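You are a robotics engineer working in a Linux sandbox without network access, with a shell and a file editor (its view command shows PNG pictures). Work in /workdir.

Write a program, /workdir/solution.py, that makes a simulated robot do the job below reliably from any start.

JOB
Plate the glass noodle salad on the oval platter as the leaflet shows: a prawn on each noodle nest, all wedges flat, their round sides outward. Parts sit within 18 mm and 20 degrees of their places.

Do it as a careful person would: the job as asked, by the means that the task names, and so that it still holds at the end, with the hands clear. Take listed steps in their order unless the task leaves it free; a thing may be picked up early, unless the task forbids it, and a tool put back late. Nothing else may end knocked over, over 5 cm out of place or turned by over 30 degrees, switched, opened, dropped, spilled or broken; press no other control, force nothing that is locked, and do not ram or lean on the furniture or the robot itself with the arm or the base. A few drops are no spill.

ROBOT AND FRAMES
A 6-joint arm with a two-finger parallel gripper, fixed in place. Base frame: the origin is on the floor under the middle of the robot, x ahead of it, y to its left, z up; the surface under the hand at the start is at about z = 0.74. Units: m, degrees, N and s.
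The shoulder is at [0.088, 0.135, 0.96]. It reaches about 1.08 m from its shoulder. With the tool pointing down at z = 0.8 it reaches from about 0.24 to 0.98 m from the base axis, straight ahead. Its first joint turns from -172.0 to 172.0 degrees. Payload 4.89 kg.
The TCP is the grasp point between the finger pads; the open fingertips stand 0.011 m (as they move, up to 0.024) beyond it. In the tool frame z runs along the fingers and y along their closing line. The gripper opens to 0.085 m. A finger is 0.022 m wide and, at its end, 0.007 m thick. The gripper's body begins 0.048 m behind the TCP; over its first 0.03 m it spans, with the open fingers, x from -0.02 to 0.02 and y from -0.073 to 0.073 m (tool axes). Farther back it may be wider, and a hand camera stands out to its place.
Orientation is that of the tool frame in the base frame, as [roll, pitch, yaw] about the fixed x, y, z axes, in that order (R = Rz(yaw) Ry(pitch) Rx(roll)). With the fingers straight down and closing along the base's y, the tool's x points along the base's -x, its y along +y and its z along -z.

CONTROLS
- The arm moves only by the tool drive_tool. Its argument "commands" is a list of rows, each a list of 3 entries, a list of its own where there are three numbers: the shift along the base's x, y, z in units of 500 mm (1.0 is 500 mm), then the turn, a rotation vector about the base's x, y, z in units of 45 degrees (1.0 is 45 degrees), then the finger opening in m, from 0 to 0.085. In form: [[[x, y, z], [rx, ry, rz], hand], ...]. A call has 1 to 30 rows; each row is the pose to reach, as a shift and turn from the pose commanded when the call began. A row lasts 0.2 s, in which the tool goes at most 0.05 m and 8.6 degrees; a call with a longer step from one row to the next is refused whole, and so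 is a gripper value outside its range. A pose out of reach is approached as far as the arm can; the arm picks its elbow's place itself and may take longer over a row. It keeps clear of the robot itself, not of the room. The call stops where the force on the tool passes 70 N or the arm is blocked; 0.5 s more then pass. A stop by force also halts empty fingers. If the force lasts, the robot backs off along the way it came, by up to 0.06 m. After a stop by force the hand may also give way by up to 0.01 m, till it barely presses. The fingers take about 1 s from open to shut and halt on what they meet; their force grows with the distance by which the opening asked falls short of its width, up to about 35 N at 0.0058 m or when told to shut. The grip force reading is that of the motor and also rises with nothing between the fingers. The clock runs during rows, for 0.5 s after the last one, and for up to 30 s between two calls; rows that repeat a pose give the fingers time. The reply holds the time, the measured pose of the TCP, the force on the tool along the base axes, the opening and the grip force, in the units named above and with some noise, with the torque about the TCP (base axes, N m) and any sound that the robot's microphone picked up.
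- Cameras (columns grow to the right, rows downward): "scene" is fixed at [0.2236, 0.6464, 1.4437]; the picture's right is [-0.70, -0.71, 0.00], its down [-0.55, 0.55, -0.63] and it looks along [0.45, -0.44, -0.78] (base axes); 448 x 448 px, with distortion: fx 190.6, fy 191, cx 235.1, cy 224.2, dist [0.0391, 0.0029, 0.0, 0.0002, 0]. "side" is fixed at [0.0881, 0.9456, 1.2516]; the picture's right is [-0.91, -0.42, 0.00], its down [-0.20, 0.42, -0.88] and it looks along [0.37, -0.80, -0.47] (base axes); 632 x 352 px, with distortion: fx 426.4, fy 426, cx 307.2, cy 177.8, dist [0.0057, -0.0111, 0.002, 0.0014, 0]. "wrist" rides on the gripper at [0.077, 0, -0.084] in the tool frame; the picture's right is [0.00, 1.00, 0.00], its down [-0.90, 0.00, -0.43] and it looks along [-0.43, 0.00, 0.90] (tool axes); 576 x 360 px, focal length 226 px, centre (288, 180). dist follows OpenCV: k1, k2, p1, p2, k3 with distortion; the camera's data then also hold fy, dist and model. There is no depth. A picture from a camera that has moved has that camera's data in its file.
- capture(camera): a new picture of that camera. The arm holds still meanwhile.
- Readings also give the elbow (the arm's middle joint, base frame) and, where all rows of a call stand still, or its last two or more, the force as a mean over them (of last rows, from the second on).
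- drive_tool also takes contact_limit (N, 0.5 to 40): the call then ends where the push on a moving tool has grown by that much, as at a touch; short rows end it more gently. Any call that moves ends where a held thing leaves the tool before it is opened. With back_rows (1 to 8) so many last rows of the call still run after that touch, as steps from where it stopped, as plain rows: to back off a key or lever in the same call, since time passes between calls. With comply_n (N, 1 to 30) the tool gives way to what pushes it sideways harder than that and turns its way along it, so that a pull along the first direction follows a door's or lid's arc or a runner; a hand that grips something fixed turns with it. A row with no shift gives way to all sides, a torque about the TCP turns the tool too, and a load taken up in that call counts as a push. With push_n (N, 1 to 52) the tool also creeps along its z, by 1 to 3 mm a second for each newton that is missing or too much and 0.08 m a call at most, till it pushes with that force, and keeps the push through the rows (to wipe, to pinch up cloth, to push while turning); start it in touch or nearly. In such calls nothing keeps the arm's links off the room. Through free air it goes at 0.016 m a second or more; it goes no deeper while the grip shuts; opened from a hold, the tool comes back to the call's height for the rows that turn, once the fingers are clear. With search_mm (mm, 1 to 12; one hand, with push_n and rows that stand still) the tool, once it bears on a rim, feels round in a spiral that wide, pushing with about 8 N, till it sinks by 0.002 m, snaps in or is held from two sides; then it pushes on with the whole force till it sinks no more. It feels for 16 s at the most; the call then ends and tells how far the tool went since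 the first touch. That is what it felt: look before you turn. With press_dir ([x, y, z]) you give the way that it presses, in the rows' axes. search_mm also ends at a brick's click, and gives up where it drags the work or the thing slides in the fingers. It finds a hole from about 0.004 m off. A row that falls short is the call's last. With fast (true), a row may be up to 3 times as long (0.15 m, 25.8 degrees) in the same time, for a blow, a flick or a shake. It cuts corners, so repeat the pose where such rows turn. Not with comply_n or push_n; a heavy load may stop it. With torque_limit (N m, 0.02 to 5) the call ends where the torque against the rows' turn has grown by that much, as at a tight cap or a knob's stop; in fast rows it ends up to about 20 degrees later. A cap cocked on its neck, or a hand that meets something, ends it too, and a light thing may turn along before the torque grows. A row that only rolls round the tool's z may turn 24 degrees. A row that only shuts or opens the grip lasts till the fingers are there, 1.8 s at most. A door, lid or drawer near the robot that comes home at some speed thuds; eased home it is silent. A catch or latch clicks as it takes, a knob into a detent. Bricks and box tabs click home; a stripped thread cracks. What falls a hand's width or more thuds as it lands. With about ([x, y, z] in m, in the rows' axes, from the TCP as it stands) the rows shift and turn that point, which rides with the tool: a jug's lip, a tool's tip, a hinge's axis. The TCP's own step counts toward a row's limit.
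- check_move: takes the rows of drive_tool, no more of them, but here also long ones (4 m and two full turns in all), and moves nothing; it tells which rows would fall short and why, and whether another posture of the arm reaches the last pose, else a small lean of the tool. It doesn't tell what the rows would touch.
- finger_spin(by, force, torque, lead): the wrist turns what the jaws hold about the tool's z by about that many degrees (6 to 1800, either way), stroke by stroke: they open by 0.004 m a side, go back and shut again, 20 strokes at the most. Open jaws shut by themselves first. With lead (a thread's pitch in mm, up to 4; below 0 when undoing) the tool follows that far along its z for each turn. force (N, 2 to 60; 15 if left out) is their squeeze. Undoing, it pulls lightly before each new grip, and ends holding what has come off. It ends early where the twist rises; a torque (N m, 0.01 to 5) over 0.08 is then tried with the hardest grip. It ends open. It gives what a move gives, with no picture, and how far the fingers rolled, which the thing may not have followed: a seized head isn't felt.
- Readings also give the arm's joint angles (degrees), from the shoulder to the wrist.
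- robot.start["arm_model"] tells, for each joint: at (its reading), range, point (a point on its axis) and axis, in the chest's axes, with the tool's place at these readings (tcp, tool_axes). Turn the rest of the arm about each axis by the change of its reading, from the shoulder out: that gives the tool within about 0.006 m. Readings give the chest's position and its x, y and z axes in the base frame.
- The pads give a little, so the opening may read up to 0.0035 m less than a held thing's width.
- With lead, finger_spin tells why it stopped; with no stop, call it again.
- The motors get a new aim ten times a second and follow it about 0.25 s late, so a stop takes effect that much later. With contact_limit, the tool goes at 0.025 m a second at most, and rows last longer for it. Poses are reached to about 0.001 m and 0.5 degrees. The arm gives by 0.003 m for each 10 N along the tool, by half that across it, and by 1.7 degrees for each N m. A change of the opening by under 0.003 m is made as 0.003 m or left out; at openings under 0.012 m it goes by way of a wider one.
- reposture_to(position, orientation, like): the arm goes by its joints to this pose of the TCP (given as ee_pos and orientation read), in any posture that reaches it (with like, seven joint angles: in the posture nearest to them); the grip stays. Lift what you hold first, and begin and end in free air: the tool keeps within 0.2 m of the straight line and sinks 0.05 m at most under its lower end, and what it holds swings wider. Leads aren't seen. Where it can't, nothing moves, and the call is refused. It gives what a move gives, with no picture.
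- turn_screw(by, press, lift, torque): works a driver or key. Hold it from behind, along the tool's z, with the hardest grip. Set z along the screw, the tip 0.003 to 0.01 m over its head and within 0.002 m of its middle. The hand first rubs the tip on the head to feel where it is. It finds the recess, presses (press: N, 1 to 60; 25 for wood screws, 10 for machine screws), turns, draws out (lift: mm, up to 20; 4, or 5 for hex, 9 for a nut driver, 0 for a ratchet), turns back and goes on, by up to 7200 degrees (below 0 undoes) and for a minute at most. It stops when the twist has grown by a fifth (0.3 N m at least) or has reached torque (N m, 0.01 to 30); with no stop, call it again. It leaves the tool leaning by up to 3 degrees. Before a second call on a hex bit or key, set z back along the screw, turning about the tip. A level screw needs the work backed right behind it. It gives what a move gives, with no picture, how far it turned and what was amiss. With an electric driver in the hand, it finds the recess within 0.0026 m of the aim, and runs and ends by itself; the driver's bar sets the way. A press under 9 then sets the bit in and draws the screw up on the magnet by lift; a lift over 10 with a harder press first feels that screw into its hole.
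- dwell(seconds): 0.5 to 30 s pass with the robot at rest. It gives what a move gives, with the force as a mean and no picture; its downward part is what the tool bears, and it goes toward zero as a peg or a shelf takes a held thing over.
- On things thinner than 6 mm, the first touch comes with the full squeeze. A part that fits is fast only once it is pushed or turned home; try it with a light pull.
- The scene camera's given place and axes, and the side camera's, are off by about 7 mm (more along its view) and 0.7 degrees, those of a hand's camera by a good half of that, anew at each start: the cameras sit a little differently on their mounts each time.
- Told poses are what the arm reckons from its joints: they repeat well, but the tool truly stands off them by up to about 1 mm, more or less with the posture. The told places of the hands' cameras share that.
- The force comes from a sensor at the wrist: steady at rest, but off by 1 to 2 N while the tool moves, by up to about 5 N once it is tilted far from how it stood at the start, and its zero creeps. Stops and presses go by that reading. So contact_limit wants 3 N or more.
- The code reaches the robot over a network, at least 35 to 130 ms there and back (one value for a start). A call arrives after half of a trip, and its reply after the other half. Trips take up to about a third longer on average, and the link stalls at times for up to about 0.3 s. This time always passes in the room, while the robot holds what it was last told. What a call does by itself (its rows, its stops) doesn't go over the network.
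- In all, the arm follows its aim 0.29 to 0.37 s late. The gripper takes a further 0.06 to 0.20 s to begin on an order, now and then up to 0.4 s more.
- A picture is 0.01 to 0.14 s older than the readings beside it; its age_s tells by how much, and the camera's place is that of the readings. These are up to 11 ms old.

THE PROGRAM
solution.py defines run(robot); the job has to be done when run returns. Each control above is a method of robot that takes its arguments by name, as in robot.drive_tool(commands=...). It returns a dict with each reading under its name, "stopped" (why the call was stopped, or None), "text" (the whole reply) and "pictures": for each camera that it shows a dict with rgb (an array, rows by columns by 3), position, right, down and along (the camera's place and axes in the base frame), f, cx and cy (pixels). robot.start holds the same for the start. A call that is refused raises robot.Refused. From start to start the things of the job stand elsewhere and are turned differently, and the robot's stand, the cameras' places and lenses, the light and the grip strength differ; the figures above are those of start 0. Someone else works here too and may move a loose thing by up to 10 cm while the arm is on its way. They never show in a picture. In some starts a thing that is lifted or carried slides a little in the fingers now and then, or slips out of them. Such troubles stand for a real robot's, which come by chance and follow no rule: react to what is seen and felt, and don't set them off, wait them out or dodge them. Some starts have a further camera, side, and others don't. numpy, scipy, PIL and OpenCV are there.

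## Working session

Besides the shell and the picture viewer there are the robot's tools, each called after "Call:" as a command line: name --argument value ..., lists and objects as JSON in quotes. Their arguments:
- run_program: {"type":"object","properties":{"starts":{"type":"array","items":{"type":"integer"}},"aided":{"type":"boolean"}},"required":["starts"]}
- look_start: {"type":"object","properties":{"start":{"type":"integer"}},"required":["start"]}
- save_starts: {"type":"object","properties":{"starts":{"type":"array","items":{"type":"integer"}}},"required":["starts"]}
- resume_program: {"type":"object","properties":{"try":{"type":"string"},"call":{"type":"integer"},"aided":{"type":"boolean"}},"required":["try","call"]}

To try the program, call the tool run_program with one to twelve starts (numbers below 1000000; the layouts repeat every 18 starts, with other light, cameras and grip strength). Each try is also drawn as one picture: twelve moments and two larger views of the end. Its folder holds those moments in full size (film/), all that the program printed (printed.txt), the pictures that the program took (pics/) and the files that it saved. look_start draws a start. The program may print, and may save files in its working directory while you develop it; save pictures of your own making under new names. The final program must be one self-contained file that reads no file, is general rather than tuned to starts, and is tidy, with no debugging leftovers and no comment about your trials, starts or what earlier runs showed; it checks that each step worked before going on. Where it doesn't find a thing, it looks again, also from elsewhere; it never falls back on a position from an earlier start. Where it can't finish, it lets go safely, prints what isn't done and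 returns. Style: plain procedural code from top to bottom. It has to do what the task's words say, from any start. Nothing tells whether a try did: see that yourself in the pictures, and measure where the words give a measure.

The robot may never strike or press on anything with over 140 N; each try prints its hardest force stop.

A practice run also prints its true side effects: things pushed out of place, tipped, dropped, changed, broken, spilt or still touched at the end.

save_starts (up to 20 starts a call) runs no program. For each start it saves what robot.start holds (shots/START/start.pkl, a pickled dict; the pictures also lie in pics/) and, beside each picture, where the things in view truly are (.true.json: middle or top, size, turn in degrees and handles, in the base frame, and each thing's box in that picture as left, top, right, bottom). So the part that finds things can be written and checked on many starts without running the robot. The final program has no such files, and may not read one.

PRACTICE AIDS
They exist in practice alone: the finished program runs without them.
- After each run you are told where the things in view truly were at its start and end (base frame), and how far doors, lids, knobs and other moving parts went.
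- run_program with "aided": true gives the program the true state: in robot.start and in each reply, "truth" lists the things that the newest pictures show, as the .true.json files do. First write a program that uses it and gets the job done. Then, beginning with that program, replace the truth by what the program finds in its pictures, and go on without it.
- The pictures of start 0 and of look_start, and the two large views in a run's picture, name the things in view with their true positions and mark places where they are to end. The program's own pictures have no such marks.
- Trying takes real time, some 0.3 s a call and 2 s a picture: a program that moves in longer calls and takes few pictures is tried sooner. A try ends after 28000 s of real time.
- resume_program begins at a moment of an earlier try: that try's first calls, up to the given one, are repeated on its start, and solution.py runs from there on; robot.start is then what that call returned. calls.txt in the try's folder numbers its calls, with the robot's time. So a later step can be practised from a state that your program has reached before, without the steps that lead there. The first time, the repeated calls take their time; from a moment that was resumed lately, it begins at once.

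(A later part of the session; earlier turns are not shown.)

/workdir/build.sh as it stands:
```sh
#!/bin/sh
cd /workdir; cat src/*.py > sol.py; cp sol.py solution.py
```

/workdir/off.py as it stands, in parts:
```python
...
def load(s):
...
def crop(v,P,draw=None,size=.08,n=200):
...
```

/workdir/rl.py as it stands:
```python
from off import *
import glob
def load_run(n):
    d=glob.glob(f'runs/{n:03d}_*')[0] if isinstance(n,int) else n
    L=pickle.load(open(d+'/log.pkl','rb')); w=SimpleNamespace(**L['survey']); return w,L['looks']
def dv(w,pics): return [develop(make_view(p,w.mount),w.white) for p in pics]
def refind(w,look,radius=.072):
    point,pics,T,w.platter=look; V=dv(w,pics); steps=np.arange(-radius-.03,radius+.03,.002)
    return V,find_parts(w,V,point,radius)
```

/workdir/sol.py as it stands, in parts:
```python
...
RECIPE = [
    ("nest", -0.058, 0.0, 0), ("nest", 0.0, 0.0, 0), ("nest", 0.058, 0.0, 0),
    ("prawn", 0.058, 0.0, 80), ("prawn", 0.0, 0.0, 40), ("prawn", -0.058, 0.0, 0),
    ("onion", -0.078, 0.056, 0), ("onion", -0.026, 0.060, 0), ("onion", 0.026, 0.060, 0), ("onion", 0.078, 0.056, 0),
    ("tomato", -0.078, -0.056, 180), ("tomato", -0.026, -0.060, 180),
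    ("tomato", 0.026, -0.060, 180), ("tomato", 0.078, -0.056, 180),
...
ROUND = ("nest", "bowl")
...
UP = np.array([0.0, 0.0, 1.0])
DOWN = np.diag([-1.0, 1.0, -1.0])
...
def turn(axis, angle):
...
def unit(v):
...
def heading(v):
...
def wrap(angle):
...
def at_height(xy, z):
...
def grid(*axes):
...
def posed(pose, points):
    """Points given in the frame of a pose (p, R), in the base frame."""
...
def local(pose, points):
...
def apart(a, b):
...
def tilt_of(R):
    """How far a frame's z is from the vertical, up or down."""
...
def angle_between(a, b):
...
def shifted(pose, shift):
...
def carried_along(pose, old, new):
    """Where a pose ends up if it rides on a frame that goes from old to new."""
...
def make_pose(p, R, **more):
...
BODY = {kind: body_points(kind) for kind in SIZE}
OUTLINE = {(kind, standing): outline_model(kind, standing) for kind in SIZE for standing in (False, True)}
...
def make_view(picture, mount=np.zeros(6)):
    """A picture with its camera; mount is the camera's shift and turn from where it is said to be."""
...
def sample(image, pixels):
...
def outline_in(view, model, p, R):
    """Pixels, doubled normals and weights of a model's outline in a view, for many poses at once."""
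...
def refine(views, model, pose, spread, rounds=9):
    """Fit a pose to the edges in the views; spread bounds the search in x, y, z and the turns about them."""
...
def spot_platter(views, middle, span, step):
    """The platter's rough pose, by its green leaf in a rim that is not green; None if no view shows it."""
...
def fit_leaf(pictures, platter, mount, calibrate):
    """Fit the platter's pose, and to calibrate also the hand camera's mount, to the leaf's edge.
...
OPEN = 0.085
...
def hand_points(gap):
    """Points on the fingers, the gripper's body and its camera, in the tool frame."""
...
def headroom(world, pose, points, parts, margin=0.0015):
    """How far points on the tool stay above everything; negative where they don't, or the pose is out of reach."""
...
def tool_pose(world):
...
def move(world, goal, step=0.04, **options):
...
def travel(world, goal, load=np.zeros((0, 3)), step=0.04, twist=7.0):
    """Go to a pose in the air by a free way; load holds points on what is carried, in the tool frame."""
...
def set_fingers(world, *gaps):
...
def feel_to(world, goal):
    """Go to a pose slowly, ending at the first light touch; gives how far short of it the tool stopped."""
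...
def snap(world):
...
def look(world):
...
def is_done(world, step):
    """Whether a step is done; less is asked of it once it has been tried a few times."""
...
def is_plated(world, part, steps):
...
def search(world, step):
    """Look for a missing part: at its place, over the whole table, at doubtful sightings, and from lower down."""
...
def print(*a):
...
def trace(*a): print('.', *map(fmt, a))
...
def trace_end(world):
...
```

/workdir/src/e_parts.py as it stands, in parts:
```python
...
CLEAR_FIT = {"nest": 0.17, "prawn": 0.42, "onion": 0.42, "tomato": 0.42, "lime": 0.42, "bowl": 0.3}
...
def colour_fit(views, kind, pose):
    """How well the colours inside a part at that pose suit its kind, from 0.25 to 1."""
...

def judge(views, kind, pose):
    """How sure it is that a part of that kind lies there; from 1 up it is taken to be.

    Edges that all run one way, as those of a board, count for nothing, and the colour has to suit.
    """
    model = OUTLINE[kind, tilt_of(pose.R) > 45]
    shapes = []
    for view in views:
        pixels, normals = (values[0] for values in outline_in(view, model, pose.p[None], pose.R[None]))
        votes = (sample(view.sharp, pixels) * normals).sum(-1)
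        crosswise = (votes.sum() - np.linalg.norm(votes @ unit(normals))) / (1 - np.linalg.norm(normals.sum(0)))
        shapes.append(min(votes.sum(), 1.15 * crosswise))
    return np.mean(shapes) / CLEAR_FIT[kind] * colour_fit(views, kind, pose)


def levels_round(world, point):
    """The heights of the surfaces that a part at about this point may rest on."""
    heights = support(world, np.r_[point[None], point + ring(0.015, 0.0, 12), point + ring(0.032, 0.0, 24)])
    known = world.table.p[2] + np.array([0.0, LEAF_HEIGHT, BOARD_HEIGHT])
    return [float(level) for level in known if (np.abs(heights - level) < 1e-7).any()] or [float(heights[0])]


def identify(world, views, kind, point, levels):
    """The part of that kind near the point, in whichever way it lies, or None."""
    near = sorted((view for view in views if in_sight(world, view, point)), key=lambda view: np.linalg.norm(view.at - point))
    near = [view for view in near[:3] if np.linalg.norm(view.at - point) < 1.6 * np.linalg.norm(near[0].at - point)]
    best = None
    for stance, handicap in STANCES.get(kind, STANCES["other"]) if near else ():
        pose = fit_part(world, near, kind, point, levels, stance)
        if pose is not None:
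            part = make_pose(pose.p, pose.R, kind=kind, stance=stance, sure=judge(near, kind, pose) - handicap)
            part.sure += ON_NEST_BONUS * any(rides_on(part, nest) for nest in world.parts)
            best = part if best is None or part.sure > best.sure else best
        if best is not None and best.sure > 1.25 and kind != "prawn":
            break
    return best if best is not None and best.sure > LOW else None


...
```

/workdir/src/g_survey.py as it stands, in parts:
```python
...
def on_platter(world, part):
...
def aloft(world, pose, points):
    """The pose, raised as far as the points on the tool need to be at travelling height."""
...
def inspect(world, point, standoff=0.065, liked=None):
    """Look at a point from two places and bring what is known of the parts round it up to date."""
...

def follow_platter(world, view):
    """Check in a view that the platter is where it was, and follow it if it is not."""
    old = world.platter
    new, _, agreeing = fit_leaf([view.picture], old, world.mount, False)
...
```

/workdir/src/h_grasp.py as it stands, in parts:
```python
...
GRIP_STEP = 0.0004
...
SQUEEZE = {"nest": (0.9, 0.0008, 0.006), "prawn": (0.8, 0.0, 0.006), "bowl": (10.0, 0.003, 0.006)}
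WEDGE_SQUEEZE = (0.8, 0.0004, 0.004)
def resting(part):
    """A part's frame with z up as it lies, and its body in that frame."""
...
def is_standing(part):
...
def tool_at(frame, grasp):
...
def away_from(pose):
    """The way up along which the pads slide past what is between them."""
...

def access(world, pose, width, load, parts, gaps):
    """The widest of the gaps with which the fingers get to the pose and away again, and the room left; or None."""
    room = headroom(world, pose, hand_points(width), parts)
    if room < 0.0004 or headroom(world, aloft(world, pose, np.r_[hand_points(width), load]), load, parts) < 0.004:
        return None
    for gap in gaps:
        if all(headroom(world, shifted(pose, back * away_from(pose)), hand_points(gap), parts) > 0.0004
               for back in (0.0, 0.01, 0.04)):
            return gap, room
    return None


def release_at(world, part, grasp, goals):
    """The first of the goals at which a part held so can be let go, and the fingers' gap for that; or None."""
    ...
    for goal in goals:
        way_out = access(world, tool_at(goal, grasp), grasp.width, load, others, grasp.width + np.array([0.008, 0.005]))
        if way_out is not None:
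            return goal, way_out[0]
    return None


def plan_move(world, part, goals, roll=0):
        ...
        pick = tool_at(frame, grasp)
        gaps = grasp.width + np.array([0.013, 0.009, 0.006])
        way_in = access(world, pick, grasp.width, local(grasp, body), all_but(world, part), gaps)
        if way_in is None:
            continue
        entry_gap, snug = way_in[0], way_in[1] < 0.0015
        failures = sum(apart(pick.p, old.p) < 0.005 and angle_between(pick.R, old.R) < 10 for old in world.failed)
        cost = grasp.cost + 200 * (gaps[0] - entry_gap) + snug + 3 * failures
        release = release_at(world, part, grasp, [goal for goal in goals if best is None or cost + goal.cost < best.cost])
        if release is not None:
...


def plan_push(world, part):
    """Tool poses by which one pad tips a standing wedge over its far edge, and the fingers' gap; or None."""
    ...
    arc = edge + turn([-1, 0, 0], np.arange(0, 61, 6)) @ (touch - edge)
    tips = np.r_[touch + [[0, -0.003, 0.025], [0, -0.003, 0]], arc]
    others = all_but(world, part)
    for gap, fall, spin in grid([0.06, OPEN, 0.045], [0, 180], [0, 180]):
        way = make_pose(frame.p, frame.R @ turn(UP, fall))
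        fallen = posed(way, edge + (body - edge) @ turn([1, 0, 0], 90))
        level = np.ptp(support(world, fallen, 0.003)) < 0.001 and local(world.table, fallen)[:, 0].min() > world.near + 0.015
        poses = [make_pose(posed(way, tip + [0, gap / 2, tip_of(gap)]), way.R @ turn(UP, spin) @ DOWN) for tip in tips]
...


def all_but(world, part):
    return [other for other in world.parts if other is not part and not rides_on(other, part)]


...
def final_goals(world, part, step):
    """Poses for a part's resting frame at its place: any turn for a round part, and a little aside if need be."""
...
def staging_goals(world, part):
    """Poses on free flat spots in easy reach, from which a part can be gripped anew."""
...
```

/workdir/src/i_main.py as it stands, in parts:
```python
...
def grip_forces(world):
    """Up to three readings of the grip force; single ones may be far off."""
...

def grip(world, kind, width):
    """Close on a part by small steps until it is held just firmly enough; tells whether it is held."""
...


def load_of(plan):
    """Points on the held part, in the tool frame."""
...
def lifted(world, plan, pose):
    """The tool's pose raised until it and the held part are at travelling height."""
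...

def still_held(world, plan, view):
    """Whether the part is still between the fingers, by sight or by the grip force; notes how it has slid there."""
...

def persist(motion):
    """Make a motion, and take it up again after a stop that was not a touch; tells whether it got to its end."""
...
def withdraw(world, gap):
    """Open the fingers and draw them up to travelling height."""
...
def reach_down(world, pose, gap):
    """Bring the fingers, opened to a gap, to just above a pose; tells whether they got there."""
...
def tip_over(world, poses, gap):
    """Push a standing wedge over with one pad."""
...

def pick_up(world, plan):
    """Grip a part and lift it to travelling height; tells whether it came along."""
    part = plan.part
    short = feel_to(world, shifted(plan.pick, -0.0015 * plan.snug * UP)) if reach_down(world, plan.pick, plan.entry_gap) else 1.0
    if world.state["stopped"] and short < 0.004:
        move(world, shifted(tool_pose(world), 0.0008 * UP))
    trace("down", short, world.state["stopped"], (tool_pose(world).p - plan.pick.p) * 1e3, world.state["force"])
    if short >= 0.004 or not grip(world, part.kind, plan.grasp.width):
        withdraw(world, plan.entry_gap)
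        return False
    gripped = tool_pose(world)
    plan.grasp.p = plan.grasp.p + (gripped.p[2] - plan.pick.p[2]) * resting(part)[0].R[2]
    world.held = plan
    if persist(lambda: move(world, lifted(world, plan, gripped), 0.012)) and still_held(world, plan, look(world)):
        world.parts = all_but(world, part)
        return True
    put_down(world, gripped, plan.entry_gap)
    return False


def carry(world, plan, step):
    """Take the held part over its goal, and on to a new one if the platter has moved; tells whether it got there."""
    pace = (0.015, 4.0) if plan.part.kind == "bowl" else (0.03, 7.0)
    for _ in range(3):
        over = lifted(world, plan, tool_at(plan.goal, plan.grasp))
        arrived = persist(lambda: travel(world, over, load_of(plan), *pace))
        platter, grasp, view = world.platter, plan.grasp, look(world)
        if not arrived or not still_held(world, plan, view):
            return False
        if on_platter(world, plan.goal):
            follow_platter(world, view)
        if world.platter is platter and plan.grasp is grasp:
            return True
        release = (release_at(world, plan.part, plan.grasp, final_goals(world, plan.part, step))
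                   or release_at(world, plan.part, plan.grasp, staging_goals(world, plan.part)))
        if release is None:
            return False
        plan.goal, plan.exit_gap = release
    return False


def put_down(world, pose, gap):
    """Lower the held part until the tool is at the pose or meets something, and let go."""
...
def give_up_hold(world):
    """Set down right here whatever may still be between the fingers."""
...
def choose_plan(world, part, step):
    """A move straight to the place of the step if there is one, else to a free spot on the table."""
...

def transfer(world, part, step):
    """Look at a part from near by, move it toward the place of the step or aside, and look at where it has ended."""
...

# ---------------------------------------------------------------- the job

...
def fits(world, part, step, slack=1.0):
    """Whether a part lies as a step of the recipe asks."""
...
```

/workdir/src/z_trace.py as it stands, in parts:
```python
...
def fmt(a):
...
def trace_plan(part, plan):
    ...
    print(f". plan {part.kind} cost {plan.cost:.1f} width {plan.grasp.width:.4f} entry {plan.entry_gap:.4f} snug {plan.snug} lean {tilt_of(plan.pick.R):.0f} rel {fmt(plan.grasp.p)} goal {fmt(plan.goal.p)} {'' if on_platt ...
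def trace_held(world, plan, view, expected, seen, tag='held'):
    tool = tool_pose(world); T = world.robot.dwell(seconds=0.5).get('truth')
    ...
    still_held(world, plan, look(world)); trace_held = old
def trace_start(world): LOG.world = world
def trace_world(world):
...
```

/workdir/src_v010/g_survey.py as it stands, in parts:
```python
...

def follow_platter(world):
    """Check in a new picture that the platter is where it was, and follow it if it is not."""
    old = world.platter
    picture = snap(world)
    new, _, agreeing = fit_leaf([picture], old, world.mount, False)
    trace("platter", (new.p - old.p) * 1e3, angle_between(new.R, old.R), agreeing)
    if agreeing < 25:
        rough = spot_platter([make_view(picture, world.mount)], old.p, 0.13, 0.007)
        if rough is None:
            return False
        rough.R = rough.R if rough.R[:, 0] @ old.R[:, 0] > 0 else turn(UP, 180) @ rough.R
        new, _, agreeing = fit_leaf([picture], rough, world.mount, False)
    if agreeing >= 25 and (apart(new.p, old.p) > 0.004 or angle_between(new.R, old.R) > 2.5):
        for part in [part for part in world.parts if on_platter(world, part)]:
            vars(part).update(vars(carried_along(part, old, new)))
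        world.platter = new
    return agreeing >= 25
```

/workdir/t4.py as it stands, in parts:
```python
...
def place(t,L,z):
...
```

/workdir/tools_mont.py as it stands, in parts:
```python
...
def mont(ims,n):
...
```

```bash
cd /workdir && python - <<'E'
import re,glob,numpy as np
for f in sorted(glob.glob('runs/011_*/trace.txt')):
    L=open(f).read().split('\n'); out={}
    for i,l in enumerate(L):
        if l.startswith('. plan'):
            k=l.split()[2]; g=[];h=[]
            for m in L[i+1:]:
                if m.startswith('. grip'): g.append(np.median(eval(m[m.index('['):])))
                elif m.startswith('. held'): h.append(m)
                elif m.startswith(('. look','. step')): break
            out.setdefault(k,[]).append('/'.join(f'{x:.1f}' for x in g[-3:])+f'#{len(g)}>'+','.join(re.search(r' f(\S+)',m).group(1) for m in h)+('!' if h and float(h[0].split()[3])<1.05 else ''))
    print(f); [print('  ',k,'  '.join(v)) for k,v in out.items()]
E={}
for f in glob.glob('runs/011_*/trace.txt'):
    for l in open(f):
        m=re.match(r'\. held (\w+) (\S+) d(\[.*?\]) a(\d+) f\S+ true (\[.*?\]) y(\S+) t(\d+)',l)
        if m: E.setdefault(m[1],[]).append(np.r_[np.array(eval(m[3]))-eval(m[5]),eval(m[5]),float(m[4])])
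for k,e in E.items(): e=np.array(e); print(k,len(e),'est-true mean',e[:,:3].mean(0).round(1),'sd',e[:,:3].std(0).round(1),'max true',np.abs(e[:,3:6]).max(0),'ang',e[:,6].max())
E
```

```text
runs/011_start18/trace.txt
   nest 0.3/1.1#2>1.2,1.2  0.8/0.4/1.6#3>1.4,1.1  0.9#1>0.5,0.4
   prawn 0.0/0.7/0.8#5>0.8,0.9  0.0/0.1/0.9#3>1.0,0.7  0.1/0.6/0.9#5>0.8,0.6
   onion 0.1/0.0/1.3#3>1.1,1.2  0.3/0.1/1.3#3>1.1,1.4  0.1/0.0/1.2#3>1.3,1.2  1.7#1>0.1,0.1!  1.4#1>0.0,0.0!  2.9#1>0.0,0.0!  0.8#1>0.0,0.1!  1.4#1>0.1,0.0!  1.5#1>0.0,0.0!  0.0/1.3#2>0.0,0.0  1.9#1>0.0,0.0!  1.8#1>0.0,0.1!
   tomato 0.1/1.0#2>0.9,1.2  0.2/0.0/1.0#3>1.0,1.3  0.1/1.1#2>1.1,1.0  0.4/0.0/0.9#3>0.8,1.2
   lime 0.4/0.1/1.2#3>1.2,1.2  0.5/0.1/1.5#3>1.5,2.0
   bowl 6.0/5.9#2>6.0,5.9
runs/011_start27/trace.txt
   nest 0.5/0.7#2>0.8,0.9  1.1#1>0.9,1.5  0.7/1.1#2>1.2,1.2
   prawn 0.1/0.6/1.3#6>1.2,0.5  0.1/0.0/0.9#5>0.8,0.4  0.1/0.5/0.6#5>0.8,0.6
   onion 0.1/0.5/1.6#3>2.3,1.5  0.0/0.0/1.1#3>1.0,0.7  0.8#1>0.2,0.8  1.2#1>0.5,0.6
   tomato 0.1/0.0/1.3#3>0.9,0.8  0.3/0.1/0.9#3>1.6,0.7  0.6/0.1/1.3#3>0.5,1.2  0.2/0.1/1.3#3>0.1,1.1
   lime 0.0/1.1#2>0.6,1.4  0.2/0.1/1.4#3>0.7,2.1
   bowl 3.7/3.5/17.7#7>17.5,18.1
runs/011_start30/trace.txt
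   nest 0.2/0.8/1.3#3>0.7,1.1  1.0#1>1.0,1.3  1.0#1>0.4,0.4
   prawn 0.1/0.6/0.4#7>0.1,0.4  0.0/0.5/0.8#5>0.7,1.2  0.6/0.2/1.1#7>1.6,1.4
   onion 0.1/0.0/2.0#3>2.5,2.0  0.3/0.0/1.7#3>1.7,1.2  1.0#1>1.0,1.0  0.0/0.0/2.1#3>1.5,1.6
   tomato 0.1/1.0#2>0.7,1.1  0.7/0.3/1.0#3>1.0,1.5  0.0/0.1/1.5#3>0.7,1.1  0.0/0.1/1.0#3>1.0,1.1
   lime 0.0/0.1/1.8#3>2.1,1.9  0.1/0.0/1.7#3>1.8,1.3
   bowl 17.4#1>17.5,17.5
runs/011_start35/trace.txt
   nest 0.1/0.0/1.1#3>1.2,1.0  1.8#1>1.5,1.9  0.5/0.5#2>0.2,0.1!  1.5#1>1.1,1.3
   prawn 0.0/0.7/0.4#5>0.0,0.4  0.4/0.0/1.5#6>1.6,1.4  0.0/0.0/0.9#6>0.7,0.4
   onion 0.8#1>0.9,1.2  1.1#1>1.0,1.3  0.0/0.1/2.0#3>2.1,1.2  1.3#1>1.1,0.8  0.1/1.3#2>1.7,1.5
   tomato 0.5/0.4#2>0.0!  0.2/0.4/1.4#3>1.4,0.8  1.0#1>0.7,1.1  0.0/0.0/0.9#3>1.4,1.1  0.1/0.5/0.9#3>0.4,1.3
   lime 0.4/0.0/1.8#3>2.1,1.8  0.8#1>1.0,1.0
   bowl 17.4#1>17.0,17.1
nest 24 est-true mean [-1.1  0.3 -0.1] sd [3.2 0.8 2.2] max true [2.8 1.5 2.8] ang 0.0
prawn 24 est-true mean [-1.4  0.2  2.6] sd [1.1 0.8 1.7] max true [2.1 1.7 1.1] ang 12.0
onion 32 est-true mean [ 0.4 -0.3  0.2] sd [0.9 1.  1.1] max true [2.4 0.8 1.6] ang 5.0
tomato 32 est-true mean [-0.7  0.1  1.6] sd [0.9 1.2 1.3] max true [2.1 0.8 1.1] ang 5.0
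lime 8 est-true mean [-0.5  0.1  0.9] sd [1.4 0.7 1.8] max true [0.6 0.9 0.5] ang 5.0
```

```bash
cd /workdir && export OMP_NUM_THREADS=1 OPENBLAS_NUM_THREADS=1 && for f in runs/011_*/trace.txt runs/009_*/trace.txt; do awk -v f=$f '/^\. plan/ && ($5>4.4) {print f": "substr($0,1,110); p=1; next} p&&/^\. down/{print "      "substr($0,1,100); p=0}' $f; done | grep -v "009_start17.*lime" | cut -c10- | grep -A1 plan | grep -v "^--" | awk '!s[$0]++' | head -50; python - <<'E'
from rl import *
ims=[]
for d,i in (('011_start18',18),):
    w,L=load_run('runs/'+d); V,F=refind(w,L[i]); f=F[0]
    print([ (local(b,posed(f,BODY['onion']))[:,:2].__abs__()-b.half).min(0).round(4) for b in w.boards])
    for v in V:
        im=crop(v,f.p,(OUTLINE['onion',False],f),.1,400); ims.append(im)
cv2.imwrite('pics/a.png',mont(ims,4))
E
```

```text
start18/trace.txt: . plan prawn cost 9.1 width 0.0377 entry 0.0507 snug False lean 5 rel [-0.0013, -0.0011, 0.0204] goal [0.5243,
own 0.0004 None [-0.2243, 0.3725, 0.412] [0.3, 0.8, 0.2]
start18/trace.txt: . plan onion cost 6.4 width 0.0210 entry 0.0340 snug True lean 0 rel [0.0005, -0.0001, 0.028] goal [0.5792, 0.
own 0.0005 None [0.268, -0.2737, -0.964] [-0.2, 0.3, 1.4]
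own 0.0003 None [-0.0175, 0.0154, -1.164] [-1.2, 0.9, -0.2]
own 0.0005 None [-0.0189, -0.0722, -0.964] [-1.2, 0.8, 0.8]
own 0.0004 None [-0.6333, 0.0846, -1.064] [0.7, 0.7, 1.2]
own 0.0007 None [-0.1233, 0.4924, -0.764] [-1.7, 0.5, 0.0]
own 0.0003 None [-0.0858, -0.0237, -1.164] [-0.1, 1.0, 0.8]
own 0.0003 None [-0.2106, -0.1046, -0.064] [-0.9, 1.1, 0.0]
own 0.0003 None [0.1538, 0.077, -1.164] [-0.9, 0.6, 1.1]
own 0.0003 None [-0.3709, -0.531, -1.164] [-1.2, 1.3, 1.5]
start27/trace.txt: . plan tomato cost 6.4 width 0.0250 entry 0.0380 snug True lean 0 rel [0.0005, -0.0001, 0.0279] goal [0.3906, 
own 0.0002 None [-0.3807, 0.5515, -1.3] [0.0, 0.2, 0.4]
start30/trace.txt: . plan onion cost 5.4 width 0.0210 entry 0.0340 snug False lean 0 rel [0.0005, -0.0001, 0.028] goal [0.4121, 0
own -0.0003 None [-0.262, 0.1388, -0.264] [-0.2, 0.6, 1.1]
start0/trace.txt: . plan prawn cost 9.6 width 0.0364 entry 0.0494 snug True lean 8 rel [-0.0024, -0.0103, 0.0218] goal [0.5255, 
own 0.0026 None [-0.0129, -0.3169, 1.1202] [-0.6, -0.7, 0.3]
start0/trace.txt: . plan prawn cost 10.3 width 0.0377 entry 0.0507 snug True lean 8 rel [-0.004, 0.0091, 0.0204] goal [0.5255, 0
own -0.0001 None [-0.4813, 0.1199, -1.6589] [0.3, -1.0, 0.9]
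start0/trace.txt: . plan prawn cost 9.8 width 0.0364 entry 0.0494 snug True lean 9 rel [-0.0024, -0.0103, 0.0218] goal [0.5259, 
own 0.0288 None [0.3619, -1.0422, 27.3007] [0.2, 0.0, 0.4]
start0/trace.txt: . plan onion cost 6.0 width 0.0210 entry 0.0340 snug False lean 0 rel [0.0045, -0.0001, 0.028] goal [0.5791, 0
own 0.0001 None [0.4145, 0.5272, 0.136] [-0.1, -0.4, 0.5]
start17/trace.txt: . plan onion cost 9.5 width 0.0210 entry 0.0340 snug False lean 24 rel [-0.0131, -0.0001, 0.0222] goal [0.3927
own -0.0002 None [-0.2708, 0.4159, -0.1836] [-1.0, -1.4, -0.1]
start8/trace.txt: . plan prawn cost 7.6 width 0.0407 entry 0.0537 snug True lean 7 rel [-0.0032, -0.0048, 0.0214] goal [0.5436, 
own 0.0 None [0.8017, -0.2488, -1.4962] [0.3, -1.2, 0.3]
[array([ 0.003 , -0.0472]), array([-0.0365,  0.5705])]
```

View /workdir/pics/a.png

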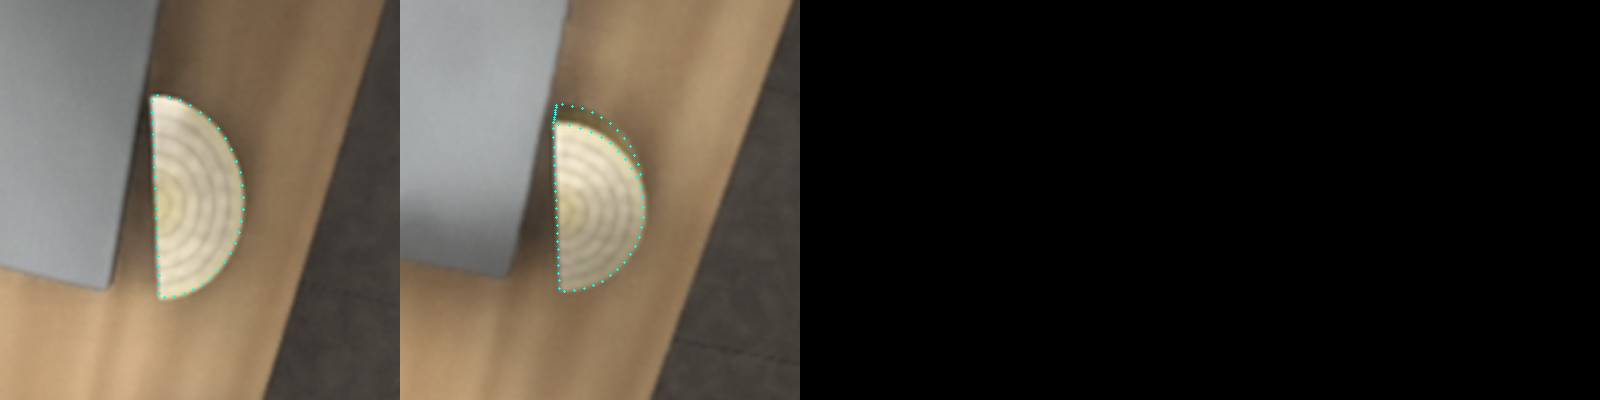

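```bash
cd /workdir && export OMP_NUM_THREADS=1 OPENBLAS_NUM_THREADS=1 && sed -n '210,221p' runs/011_start18/trace.txt | cut -c1-220; grep -h "touch\|calibrated" runs/011_*/trace.txt | sed 's/stopped in.*//' | cut -c1-200; grep -A6 "cost 6.4 width 0.0250" runs/011_start27/trace.txt | cut -c1-150;  grep -A7 "cost 5.4 width 0.0210" runs/011_start30/trace.txt | cut -c1-150; grep -A7 "onion cost 6.0" runs/009_start0/trace.txt | cut -c1-150; python - <<'E'
from rl import *
H=pickle.load(open('runs/011_start18/log.pkl','rb'))['held']
ims=[]
for h in H:
    if h['kind']=='onion' and h['tag']=='held' and h['tool'].p[0]<.33:
        im=cv2.resize(h['picture']['rgb'][150:330,198:378,::-1],None,fx=1.6,fy=1.6); cv2.putText(im,str(h['time']),(3,14),0,.5,(255,255,0)); ims.append(im)
cv2.imwrite('pics/a.png',mont(ims,5))
E
```

```text
. look36 onion[318, 494, 746] y95 t0 s1.82 err[2, 0, 0],-0,t0
. plan onion cost 6.4 width 0.0210 entry 0.0340 snug True lean 0 rel [0.0005, -0.0001, 0.028] goal [0.5792, 0.0578, 0.7528] 
. short stopped in row 11: the force on the tool changed by as much as was asked; the commanded pose now lies on the row's line, as far along as the tool got [0.3176, 0.4945, 0.7731] [-0.8, 1.7, 1.0] 0.0335 0.1 1231.2 [0
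. down 0.0003 None [-0.2106, -0.1046, -0.064] [-0.9, 1.1, 0.0]
. grip 0.0206 0.0208 [0.0, 0.0, 0.1]
. grip 0.0202 0.0205 [1.3, 1.3, 2.0]
. held onion 1.10 d[-6.6, -2.7, -0.1] a9 f0.0 []
. held onion 1.33 d[-11.0, 0.0, 1.5] a8 f0.0 []
. platter [-0.7002, -0.2755, 0.0] 0.0878 59
. placed [-0.015, -0.0308, 0.2] None [-0.4, 0.7, 0.0] 0.0
. empty onion 0.72 d[-0.8, 3.1, -3.8] a15 f0.1 []
. look37 onion[584, 111, 752] y-90 t0 s1.51 err[1, 0, 0],0,t0 | prawn[524, 80, 779] y-12 t0 s1.93 err[1, 0, 0],-1,t0
. touch [0.5231, 0.1359, 0.7699] [-0.5, -0.5, 0.3] 
. calibrated [0.5232, 0.1358, 0.7458] 89.9711 [2.3397, 0.0419, 0.5226, -3.683, -3.9717, 0.8424] 866
. touch [0.3752, 0.3905, 0.7697] [-0.3, 0.2, 0.0] 
. calibrated [0.3746, 0.3911, 0.7456] 135.2902 [-1.4256, -2.02, -7.144, -5.6622, -1.8474, 2.1377] 959
. touch [0.3532, 0.4489, 0.7695] [-0.2, 0.4, 0.3] 
. calibrated [0.3527, 0.4489, 0.7454] 137.9761 [-4.3618, 0.8856, 1.6149, 4.212, 4.0561, -1.9057] 886
. touch [0.3668, 0.4773, 0.7696] [-0.9, -1.4, 4.6] 
. calibrated [0.3671, 0.4772, 0.7455] 35.4372 [-2.0316, 1.7042, 3.9263, -6.7447, 0.8574, 3.5325] 858
. plan tomato cost 6.4 width 0.0250 entry 0.0380 snug True lean 0 rel [0.0005, -0.0001, 0.0279] goal [0.3906, 0.2964, 0.7526] 
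. down 0.0002 None [-0.3807, 0.5515, -1.3] [0.0, 0.2, 0.4]
. grip 0.0246 0.0243 [0.7, 0.2, 0.2]
. grip 0.0242 0.0243 [0.1, 0.7, 0.0]
. grip 0.0238 0.024 [1.3, 1.0, 1.6]
. held tomato 1.72 d[-2.0, 1.9, 2.9] a2 f0.1 true [-0.5, 0.4, -0.6] y-0 t0
. held tomato 1.63 d[-2.0, -1.2, 2.6] a2 f1.1 true [-0.4, -0.2, -0.7] y-0 t0
. plan onion cost 5.4 width 0.0210 entry 0.0340 snug False lean 0 rel [0.0005, -0.0001, 0.028] goal [0.4121, 0.4761, 0.7524] 
. down -0.0003 None [-0.262, 0.1388, -0.264] [-0.2, 0.6, 1.1]
. grip 0.0206 0.0204 [0.7, 1.2, 1.0]
. held onion 1.57 d[-1.5, -0.4, 0.6] a2 f1.0 true [-1.2, 0.6, -1.0] y0 t0
. held onion 1.44 d[-0.4, 0.9, -0.9] a3 f1.0 true [-0.6, 0.8, -1.4] y0 t1
. platter [0.3533, -0.1166, 0.0] 0.0303 59
. placed [0.0042, 0.3334, 0.4] None [0.1, 0.4, 0.2] 0.9
. empty onion 1.00 d[7.8, -2.9, -0.9] a10 f0.0 []
. plan onion cost 6.0 width 0.0210 entry 0.0340 snug False lean 0 rel [0.0045, -0.0001, 0.028] goal [0.5791, 0.0568, 0.7529] 
. down 0.0001 None [0.4145, 0.5272, 0.136] [-0.1, -0.4, 0.5]
. grip 0.0193 0.0205 [2.6, 2.3, 2.9]
. platter [0.6302, 0.0873, 0.0] 0.1791 56
. placed 0.0004 None [0.0, -1.0, 0.2] 3.2
. look36 onion[580, 55, 752] y-91 t0 s1.70 err[1, -1, 0],0,t0 | onion[586, 110, 752] y-90 t0 s1.31 err[2, -1, 0],-0,t0 | prawn[525, 75, 779] y-12 t0 s
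. step ('tomato', -0.078, -0.056, 180) 1 745.9
. look37 tomato[339, 253, 746] y-136 t0 s1.75 err[1, 0, 0],0,t0
```

View /workdir/pics/a.png

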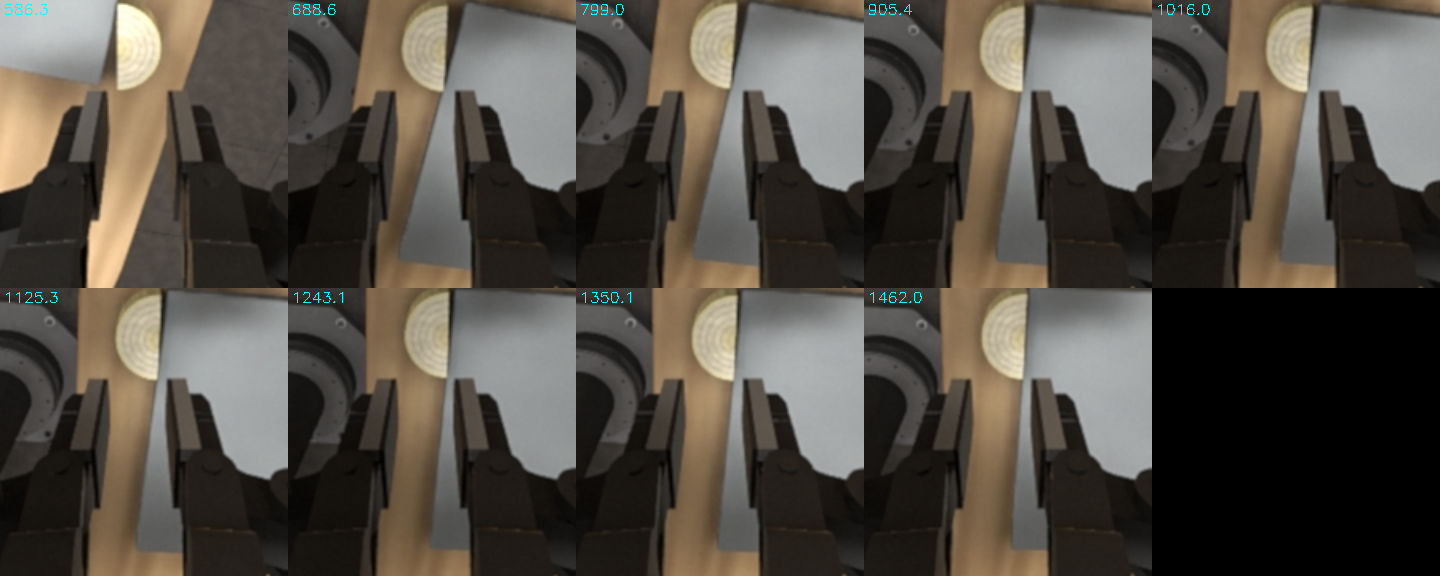

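```bash
cd /workdir && export OMP_NUM_THREADS=1 OPENBLAS_NUM_THREADS=1 && python - <<'E'
p='src/e_parts.py'; s=open(p).read()
a=s.index('def judge'); b=s.index('def levels_round')
s=s[:a]+'''def shape_fit(views, kind, pose):
    """How clearly the views show the outline of a part at that pose; from 1 up it is taken to be there.

    Edges that all run one way, as those of a board or a finger, count for nothing.
    """
    model = OUTLINE[kind, tilt_of(pose.R) > 45]
    shapes = []
    for view in views:
        pixels, normals = (values[0] for values in outline_in(view, model, pose.p[None], pose.R[None]))
        votes = (sample(view.sharp, pixels) * normals).sum(-1)
        crosswise = (votes.sum() - np.linalg.norm(votes @ unit(normals))) / (1 - np.linalg.norm(normals.sum(0)))
        shapes.append(min(votes.sum(), 1.15 * crosswise))
    return np.mean(shapes) / CLEAR_FIT[kind]


'''+s[b:]
s=s.replace('''            part = make_pose(pose.p, pose.R, kind=kind, stance=stance, sure=judge(near, kind, pose) - handicap)
''','''            sure = shape_fit(near, kind, pose) * colour_fit(near, kind, pose) - handicap
            part = make_pose(pose.p, pose.R, kind=kind, stance=stance, sure=sure)
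''')
open(p,'w').write(s)
E
./build.sh; cat > t29.py <<'E'
from rl import *
R={}
for d in sorted(sum((glob.glob(f'runs/{a}*') for a in sys.argv[1:]),[])):
    L=pickle.load(open(d+'/log.pkl','rb')); w=SimpleNamespace(**L['survey'])
    for h in L['held']:
        k=h['kind']; v=dv(w,[h['picture']])[0]; e=h['expected']
        T=[t for t in h['truth'] or [] if k in t['name'] and np.linalg.norm(np.array(t['centre'])-e.p)<.012]
        held=h['tag']=='held' and (bool(T) or k in('lime','bowl'))
        q=refine([v],OUTLINE[k,False],e,[.0015,.0015,.001]+3*[0 if k in ROUND else 2],9)
        R.setdefault((k,held),[]).append((shape_fit([v],k,q),colour_fit([v],k,q),np.linalg.norm(q.p-e.p)*1e3))
for k in sorted(R):
    a=np.array(R[k]); o=np.sort(a[:,0]); p=np.sort(a[:,0]*a[:,1]); print(k,len(a),'shape',(o[:4] if k[1] else o[::-1][:4]).round(2),'x colour',(p[:4] if k[1] else p[::-1][:4]).round(2))
E
python t29.py 011
```

```text
('bowl', False) 4 shape [0.39 0.27 0.2  0.08] x colour [0.1  0.07 0.05 0.02]
('bowl', True) 8 shape [1.3  1.43 1.51 1.51] x colour [1.11 1.3  1.37 1.43]
('lime', False) 8 shape [0.74 0.53 0.44 0.36] x colour [0.53 0.19 0.11 0.09]
('lime', True) 16 shape [1.27 1.3  1.46 1.47] x colour [0.5  0.81 1.27 1.3 ]
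('nest', False) 15 shape [0.8  0.8  0.78 0.7 ] x colour [0.7  0.2  0.2  0.19]
('nest', True) 24 shape [0.84 0.96 1.42 1.55] x colour [0.84 0.96 1.42 1.55]
('onion', False) 43 shape [1.18 1.04 0.98 0.95] x colour [1.18 1.04 0.98 0.95]
('onion', True) 32 shape [0.85 1.   1.09 1.11] x colour [0.28 0.3  0.34 0.34]
('prawn', False) 12 shape [1.06 0.45 0.4  0.38] x colour [1.06 0.11 0.1  0.1 ]
('prawn', True) 24 shape [1.1  1.11 1.12 1.14] x colour [1.1  1.11 1.12 1.14]
('tomato', False) 17 shape [0.82 0.71 0.57 0.55] x colour [0.55 0.52 0.27 0.21]
('tomato', True) 32 shape [1.12 1.26 1.36 1.36] x colour [0.42 0.8  0.86 1.36]
```

```bash
cd /workdir && export OMP_NUM_THREADS=1 OPENBLAS_NUM_THREADS=1 && python - <<'E'
p='src/h_grasp.py'; s=open(p).read()
a=s.index('def access'); b=s.index('def release_at')
s=s[:a]+'''def access(world, pose, width, load, parts, gaps):
    """The widest of the gaps with which the fingers get to the pose and away again, or None."""
    if (headroom(world, pose, hand_points(width), parts) < 0.0004
            or headroom(world, aloft(world, pose, np.r_[hand_points(width), load]), load, parts) < 0.004):
        return None
    for gap in gaps:
        if all(headroom(world, shifted(pose, back * away_from(pose)), hand_points(gap), parts) > 0.0004
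               for back in (0.0, 0.01, 0.04)):
            return gap
    return None


'''+s[b:]
s=s.replace('''        way_out = access(world, tool_at(goal, grasp), grasp.width, load, others, grasp.width + np.array([0.008, 0.005]))
        if way_out is not None:
            return goal, way_out[0]
''','''        gap = access(world, tool_at(goal, grasp), grasp.width, load, others, grasp.width + np.array([0.008, 0.005]))
        if gap is not None:
            return goal, gap
''')
a=s.index('        gaps = grasp.width + np.array([0.013'); b=s.index('        release = release_at(world, part, grasp, [goal')
s=s[:a]+'''        gaps = grasp.width + np.array([0.013, 0.009, 0.006])
        entry_gap = access(world, pick, grasp.width, local(grasp, body), all_but(world, part), gaps)
        failures = sum(abs(pick.R[:, 1] @ old.R[:, 1]) > 0.9 for old in failures_at(world, part))
        if entry_gap is None or failures > 1:
            continue
        snug = headroom(world, pick, hand_points(entry_gap), []) < 0.0018
        cost = grasp.cost + 200 * (gaps[0] - entry_gap) + snug + 3 * failures
'''+s[b:]
s=s.replace('''def all_but(''','''def failures_at(world, part):
    """The tool poses from which a part lying about here has not come along."""
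    return [pick for pick in world.failed if apart(pick.p, part.p) < 0.025]


def all_but(''')
s=s.replace('''    tips = np.r_[touch + [[0, -0.003, 0.025], [0, -0.003, 0]], arc]
''','''    onward = np.outer(np.arange(0.002, 0.0141, 0.002), [0, 1, 0])
    tips = np.r_[touch + [[0, -0.003, 0.025], [0, -0.003, 0]], arc, arc[-1] + onward]
    lying = edge + (body - edge) @ turn([1, 0, 0], 90)
''').replace("        fallen = posed(way, edge + (body - edge) @ turn([1, 0, 0], 90))\n","        fallen = posed(way, np.r_[lying, lying + onward[-1]])\n")
s=s.replace("for gap, fall, spin in grid([0.06, OPEN, 0.045]","for gap, fall, spin in grid([0.06, OPEN]")
open(p,'w').write(s)

p='src/i_main.py'; s=open(p).read()
a=s.index('def grip('); b=s.index('def load_of')
s=s[:a]+'''def grip(world, part, width):
    """Close on a part by small steps until it is held just firmly enough, more firmly if it has slipped before."""
    enough, first, most = SQUEEZE.get(part.kind, WEDGE_SQUEEZE)
    enough *= 1.5 if failures_at(world, part) else 1.0
    forces = []
    for gap in width - np.arange(first, most, GRIP_STEP):
        if world.gap < gap + 0.0032:
            set_fingers(world, gap + 0.0036)
        set_fingers(world, gap)
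        forces.append(np.median(list(grip_forces(world))))
        trace("grip", round(world.gap, 4), world.state["finger_gap"], [forces[-1]])
        if forces[-1] >= enough or len(forces) > 2 and min(forces[-2:]) >= 0.45 * enough:
            return True
    return forces[-1] >= 0.35


'''+s[b:]
a=s.index('def still_held'); b=s.index('def persist')
s=s[:a]+'''def still_held(world, plan):
    """Whether the part is still between the fingers, by the grip force or, as that may be faint, by sight."""
    if any(force > 0.35 for force in grip_forces(world)):
        trace_held(world, plan, None)
        return True
    kind, views = plan.part.kind, [look(world)]
    frame = carried_along(make_pose(0 * UP, np.eye(3)), plan.grasp, tool_pose(world))
    spread = [0.0015, 0.0015, 0.001] + 3 * [0 if kind in ROUND else 2]
    seen = refine(views, OUTLINE[kind, is_standing(plan.part)], make_pose(frame.p, frame.R @ plan.part.stance), spread)
    trace_held(world, plan, shape_fit(views, kind, seen))
    return shape_fit(views, kind, seen) > 1


'''+s[b:]
a=s.index('def pick_up'); b=s.index('def put_down')
s=s[:a]+'''def pick_up(world, plan):
    """Grip a part and lift it to travelling height; tells whether it came along.

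    Where the fingertips have little room under them, they feel for the surface and stay just clear of it.
    """
    part = plan.part
    if reach_down(world, plan.pick, plan.entry_gap):
        feel_to(world, shifted(plan.pick, -0.0025 * plan.snug * UP))
        if plan.snug or world.state["stopped"]:
            move(world, shifted(tool_pose(world), 0.0013 * UP))
    rise = tool_pose(world).p[2] - plan.pick.p[2]
    trace("down", world.state["stopped"], (tool_pose(world).p - plan.pick.p) * 1e3, world.state["force"])
    if np.linalg.norm(tool_pose(world).p - plan.pick.p) > 0.005 or not grip(world, part, plan.grasp.width):
        withdraw(world, plan.entry_gap)
        return False
    plan.grasp.p = plan.grasp.p + rise * resting(part)[0].R[2]
    world.held = plan
    top = lifted(world, plan, tool_pose(world))
    if persist(lambda: move(world, top, 0.012)) and still_held(world, plan):
        world.parts = all_but(world, part)
        return True
    give_up_hold(world)
    return False


def carry(world, plan, step):
    """Take the held part over its goal, and on to a new one if the platter has moved; tells whether it got there."""
    pace = (0.015, 4.0) if plan.part.kind == "bowl" else (0.03, 7.0)
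    for _ in range(3):
        over = lifted(world, plan, tool_at(plan.goal, plan.grasp))
        if not (persist(lambda: travel(world, over, load_of(plan), *pace)) and still_held(world, plan)):
            return False
        if not (on_platter(world, plan.goal) and follow_platter(world)):
            return True
        release = (release_at(world, plan.part, plan.grasp, final_goals(world, plan.part, step))
                   or release_at(world, plan.part, plan.grasp, staging_goals(world, plan.part)))
        if release is None:
            return False
        plan.goal, plan.exit_gap = release
    return False


'''+s[b:]
a=s.index('def transfer'); b=s.index('# ---------------------------------------------------------------- the job')
s=s[:a]+'''def known(world, kind, point, radius):
    return [part for part in world.parts if part.kind == kind and apart(part.p, point) < radius]


def deliver(world, plan, step):
    """Carry the held part to its goal and set it down; tells whether it is then seen there."""
    if not carry(world, plan, step):
        give_up_hold(world)
        return False
    part, goal = plan.part, plan.goal
    put_down(world, tool_at(goal, plan.grasp), plan.exit_gap)
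    world.parts.append(make_pose(goal.p, goal.R @ part.stance, kind=part.kind, stance=part.stance, sure=0.0))
    inspect(world, goal.p)
    return bool(known(world, part.kind, goal.p, 0.03))


def look_back(world, part):
    """Look along the way by which a part was carried until it turns up."""
    count = len(known(world, part.kind, part.p, np.inf))
    end = at_height(tool_pose(world).p, part.p[2])
    for spot in np.linspace(end, part.p, int(apart(part.p, end) / 0.1) + 2):
        inspect(world, spot, 0.09)
        if len(known(world, part.kind, part.p, np.inf)) > count:
            return


def transfer(world, part, step):
    """Look at a part from near by, and move it toward the place of the step or, with no step, aside."""
    plan = choose_plan(world, part, step)
    inspect(world, part.p, liked=plan and plan.pick.R)
    seen = known(world, part.kind, part.p, 0.015)
    if not seen:
        print(f"The {part.kind} is not where it seemed to be.")
        inspect(world, part.p, 0.2)
        return
    part = seen[0]
    if step and fits(world, part, step):
        return
    push = plan_push(world, part) if step and is_standing(part) else None
    if push is not None:
        trace("push", push[1], push[0][1].p, push[0][-1].p)
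        tip_over(world, *push)
        inspect(world, part.p)
        return
    plan = choose_plan(world, part, step)
    trace_plan(part, plan)
    if plan is None:
        world.stuck.append(part)
        world.failed.clear()
    elif not pick_up(world, plan):
        print(f"The {part.kind} did not come up.")
        world.failed.append(plan.pick)
        inspect(world, part.p)
    elif not deliver(world, plan, step):
        print(f"The {part.kind} did not get to its place.")
        world.failed.append(plan.pick)
        look_back(world, part)


'''+s[b:]
open(p,'w').write(s)

p='src/g_survey.py'; s=open(p).read()
a=s.index('def follow_platter')
s=s[:a]+'''def follow_platter(world):
    """Check in a new picture where the platter is; tells whether it has moved, and with it what lies on it."""
    old, picture = world.platter, snap(world)
    new, _, agreeing = fit_leaf([picture], old, world.mount, False)
    trace("platter", (new.p - old.p) * 1e3, angle_between(new.R, old.R), agreeing)
    rough = spot_platter([make_view(picture, world.mount)], old.p, 0.13, 0.007) if agreeing < 25 else None
    if rough is not None:
        rough.R = rough.R if rough.R[:, 0] @ old.R[:, 0] > 0 else turn(UP, 180) @ rough.R
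        new, _, agreeing = fit_leaf([picture], rough, world.mount, False)
    if agreeing < 25 or (apart(new.p, old.p) < 0.004 and angle_between(new.R, old.R) < 2.5):
        return False
    for part in [part for part in world.parts if on_platter(world, part)]:
        vars(part).update(vars(carried_along(part, old, new)))
    world.platter = new
    return True


'''
open(p,'w').write(s)

p='src/z_trace.py'; s=open(p).read()
a=s.index('def trace_held'); b=s.index('def trace_start')
s=s[:a]+'''def trace_held(world, plan, score):
    tool = tool_pose(world); frame = carried_along(make_pose(0 * UP, np.eye(3)), plan.grasp, tool)
    T = [t for t in world.state.get('truth') or [] if plan.part.kind in t['name'] and np.linalg.norm(np.array(t['centre']) - frame.p) < .03]
    true = T and f"true {fmt(np.round((T[0]['centre'] - frame.p) @ tool.R * 1e3, 1))} y{wrap(T[0]['yaw'] - heading(frame.R[:, 0])):.0f} t{T[0]['tilt']}"
    print(f". held {plan.part.kind} {score and round(score, 2)} f{world.state['grip_force']} {true}")
'''+s[b:]
open(p,'w').write(s)
E
./build.sh; python t14.py 0 17 9 12; grep -h "^\. platter" runs/011_*/trace.txt | awk '{print $NF}' | sort -n | head -12 | tr '\n' ' '
```

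```text
0 4 only 16 | prawn[ 0.323 -0.123] t21 c8.8 w0.038 lean5 snug0 r2  | STAGEonion[0.317 0.492] t0 c11.1 w0.046 lean12 snug0 r2 
17 4 STAGEonion[0.179 0.856] t21 c3.5 w0.021 lean17 snug0 r2  | push True | STAGElime[0.738 0.193] t90 c3.3 w0.013 lean0 snug1 r2 
9 3 tomato[0.305 0.637] t0 c14.1 w0.046 lean12 snug0 r2 
12 4 onion[-0.001  0.518] t0 c18.5 w0.046 lean12 snug0 r2  | STAGEtomato[0.366 0.841] t0 c5.0 w0.025 lean14 snug0 r2 
30 31 32 32 37 39 42 42 43 45 46 49 
```

```bash
cd /workdir && grep -h "^\. platter" runs/011_*/trace.txt runs/009_*/trace.txt | tr -d '[],' | awk '{d=sqrt($3*$3+$4*$4); printf "%.1f %.2f %d\n", d,$6,$7}' | sort -rn | head -4; cat > exp/focus.py <<'E'

# ---- dev only: handle just the awkward parts
FOCUS=[('onion',.317,.492),('prawn',.323,-.123),('lime',.739,.193),('nest',.778,.259),('tomato',.249,.612),('tomato',.305,.637),('onion',-.001,.518),('tomato',.366,.841),('prawn',.265,-.008)]
def plate(world):
    for kind,x,y in FOCUS:
        if not known(world,kind,np.array([x,y,0]),.012) or kind=='prawn': continue
        step=[s for s in RECIPE if s[0]==kind and not is_done(world,s)][-1]
        spare=[p for p in world.parts if p.kind==kind and apart(p.p,np.array([x,y]))>.012 and not on_platter(world,p)]
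        if kind=='onion' and int(world.mount[0]*1e6)%2 and x>.3:
            p=known(world,kind,np.array([x,y,0]),.012)[0]; world.failed+=2*[make_pose(p.p,p.R@DOWN)]; trace('forced lengthwise')
        for _ in range(5):
            mine=[p for p in world.parts if p.kind==kind and all(apart(p.p,q.p)>.01 for q in spare) and not is_plated(world,p,RECIPE)]
            if not mine: break
            trace('step',step,_,world.state['time']); transfer(world,mine[0],step)
    trace_end(world); RECIPE.clear()
E
cat > exp/drops.py <<'E'

# ---- dev only: let go of a part on the way now and then, to try the recovery
_rows=rows_to; RNG=None
def rows_to(world,poses):
    global RNG
    RNG=RNG or np.random.default_rng(int(abs(world.mount[0])*1e7)) if hasattr(world,'mount') else None
    rows=_rows(world,poses)
    if world.held is not None and len(rows)>4 and apart(poses[0].p,poses[-1].p)>.1 and not hasattr(world.held,'dropped') and RNG.random()<.3:
        k=int(RNG.integers(len(rows)//3,len(rows))); world.held.dropped=True; trace('DROP',world.held.part.kind,poses[k].p,local(world.platter,poses[k].p))
        for r in rows[max(k-2,0):k+1]: r[2]+=.008
        rows.append(rows[-1][:2]+[float(world.gap)])
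    return rows
E
cat sol.py exp/focus.py > solution.py
```

```text
1.4 0.22 54
1.3 0.26 89
1.3 0.21 71
1.2 0.20 82
```

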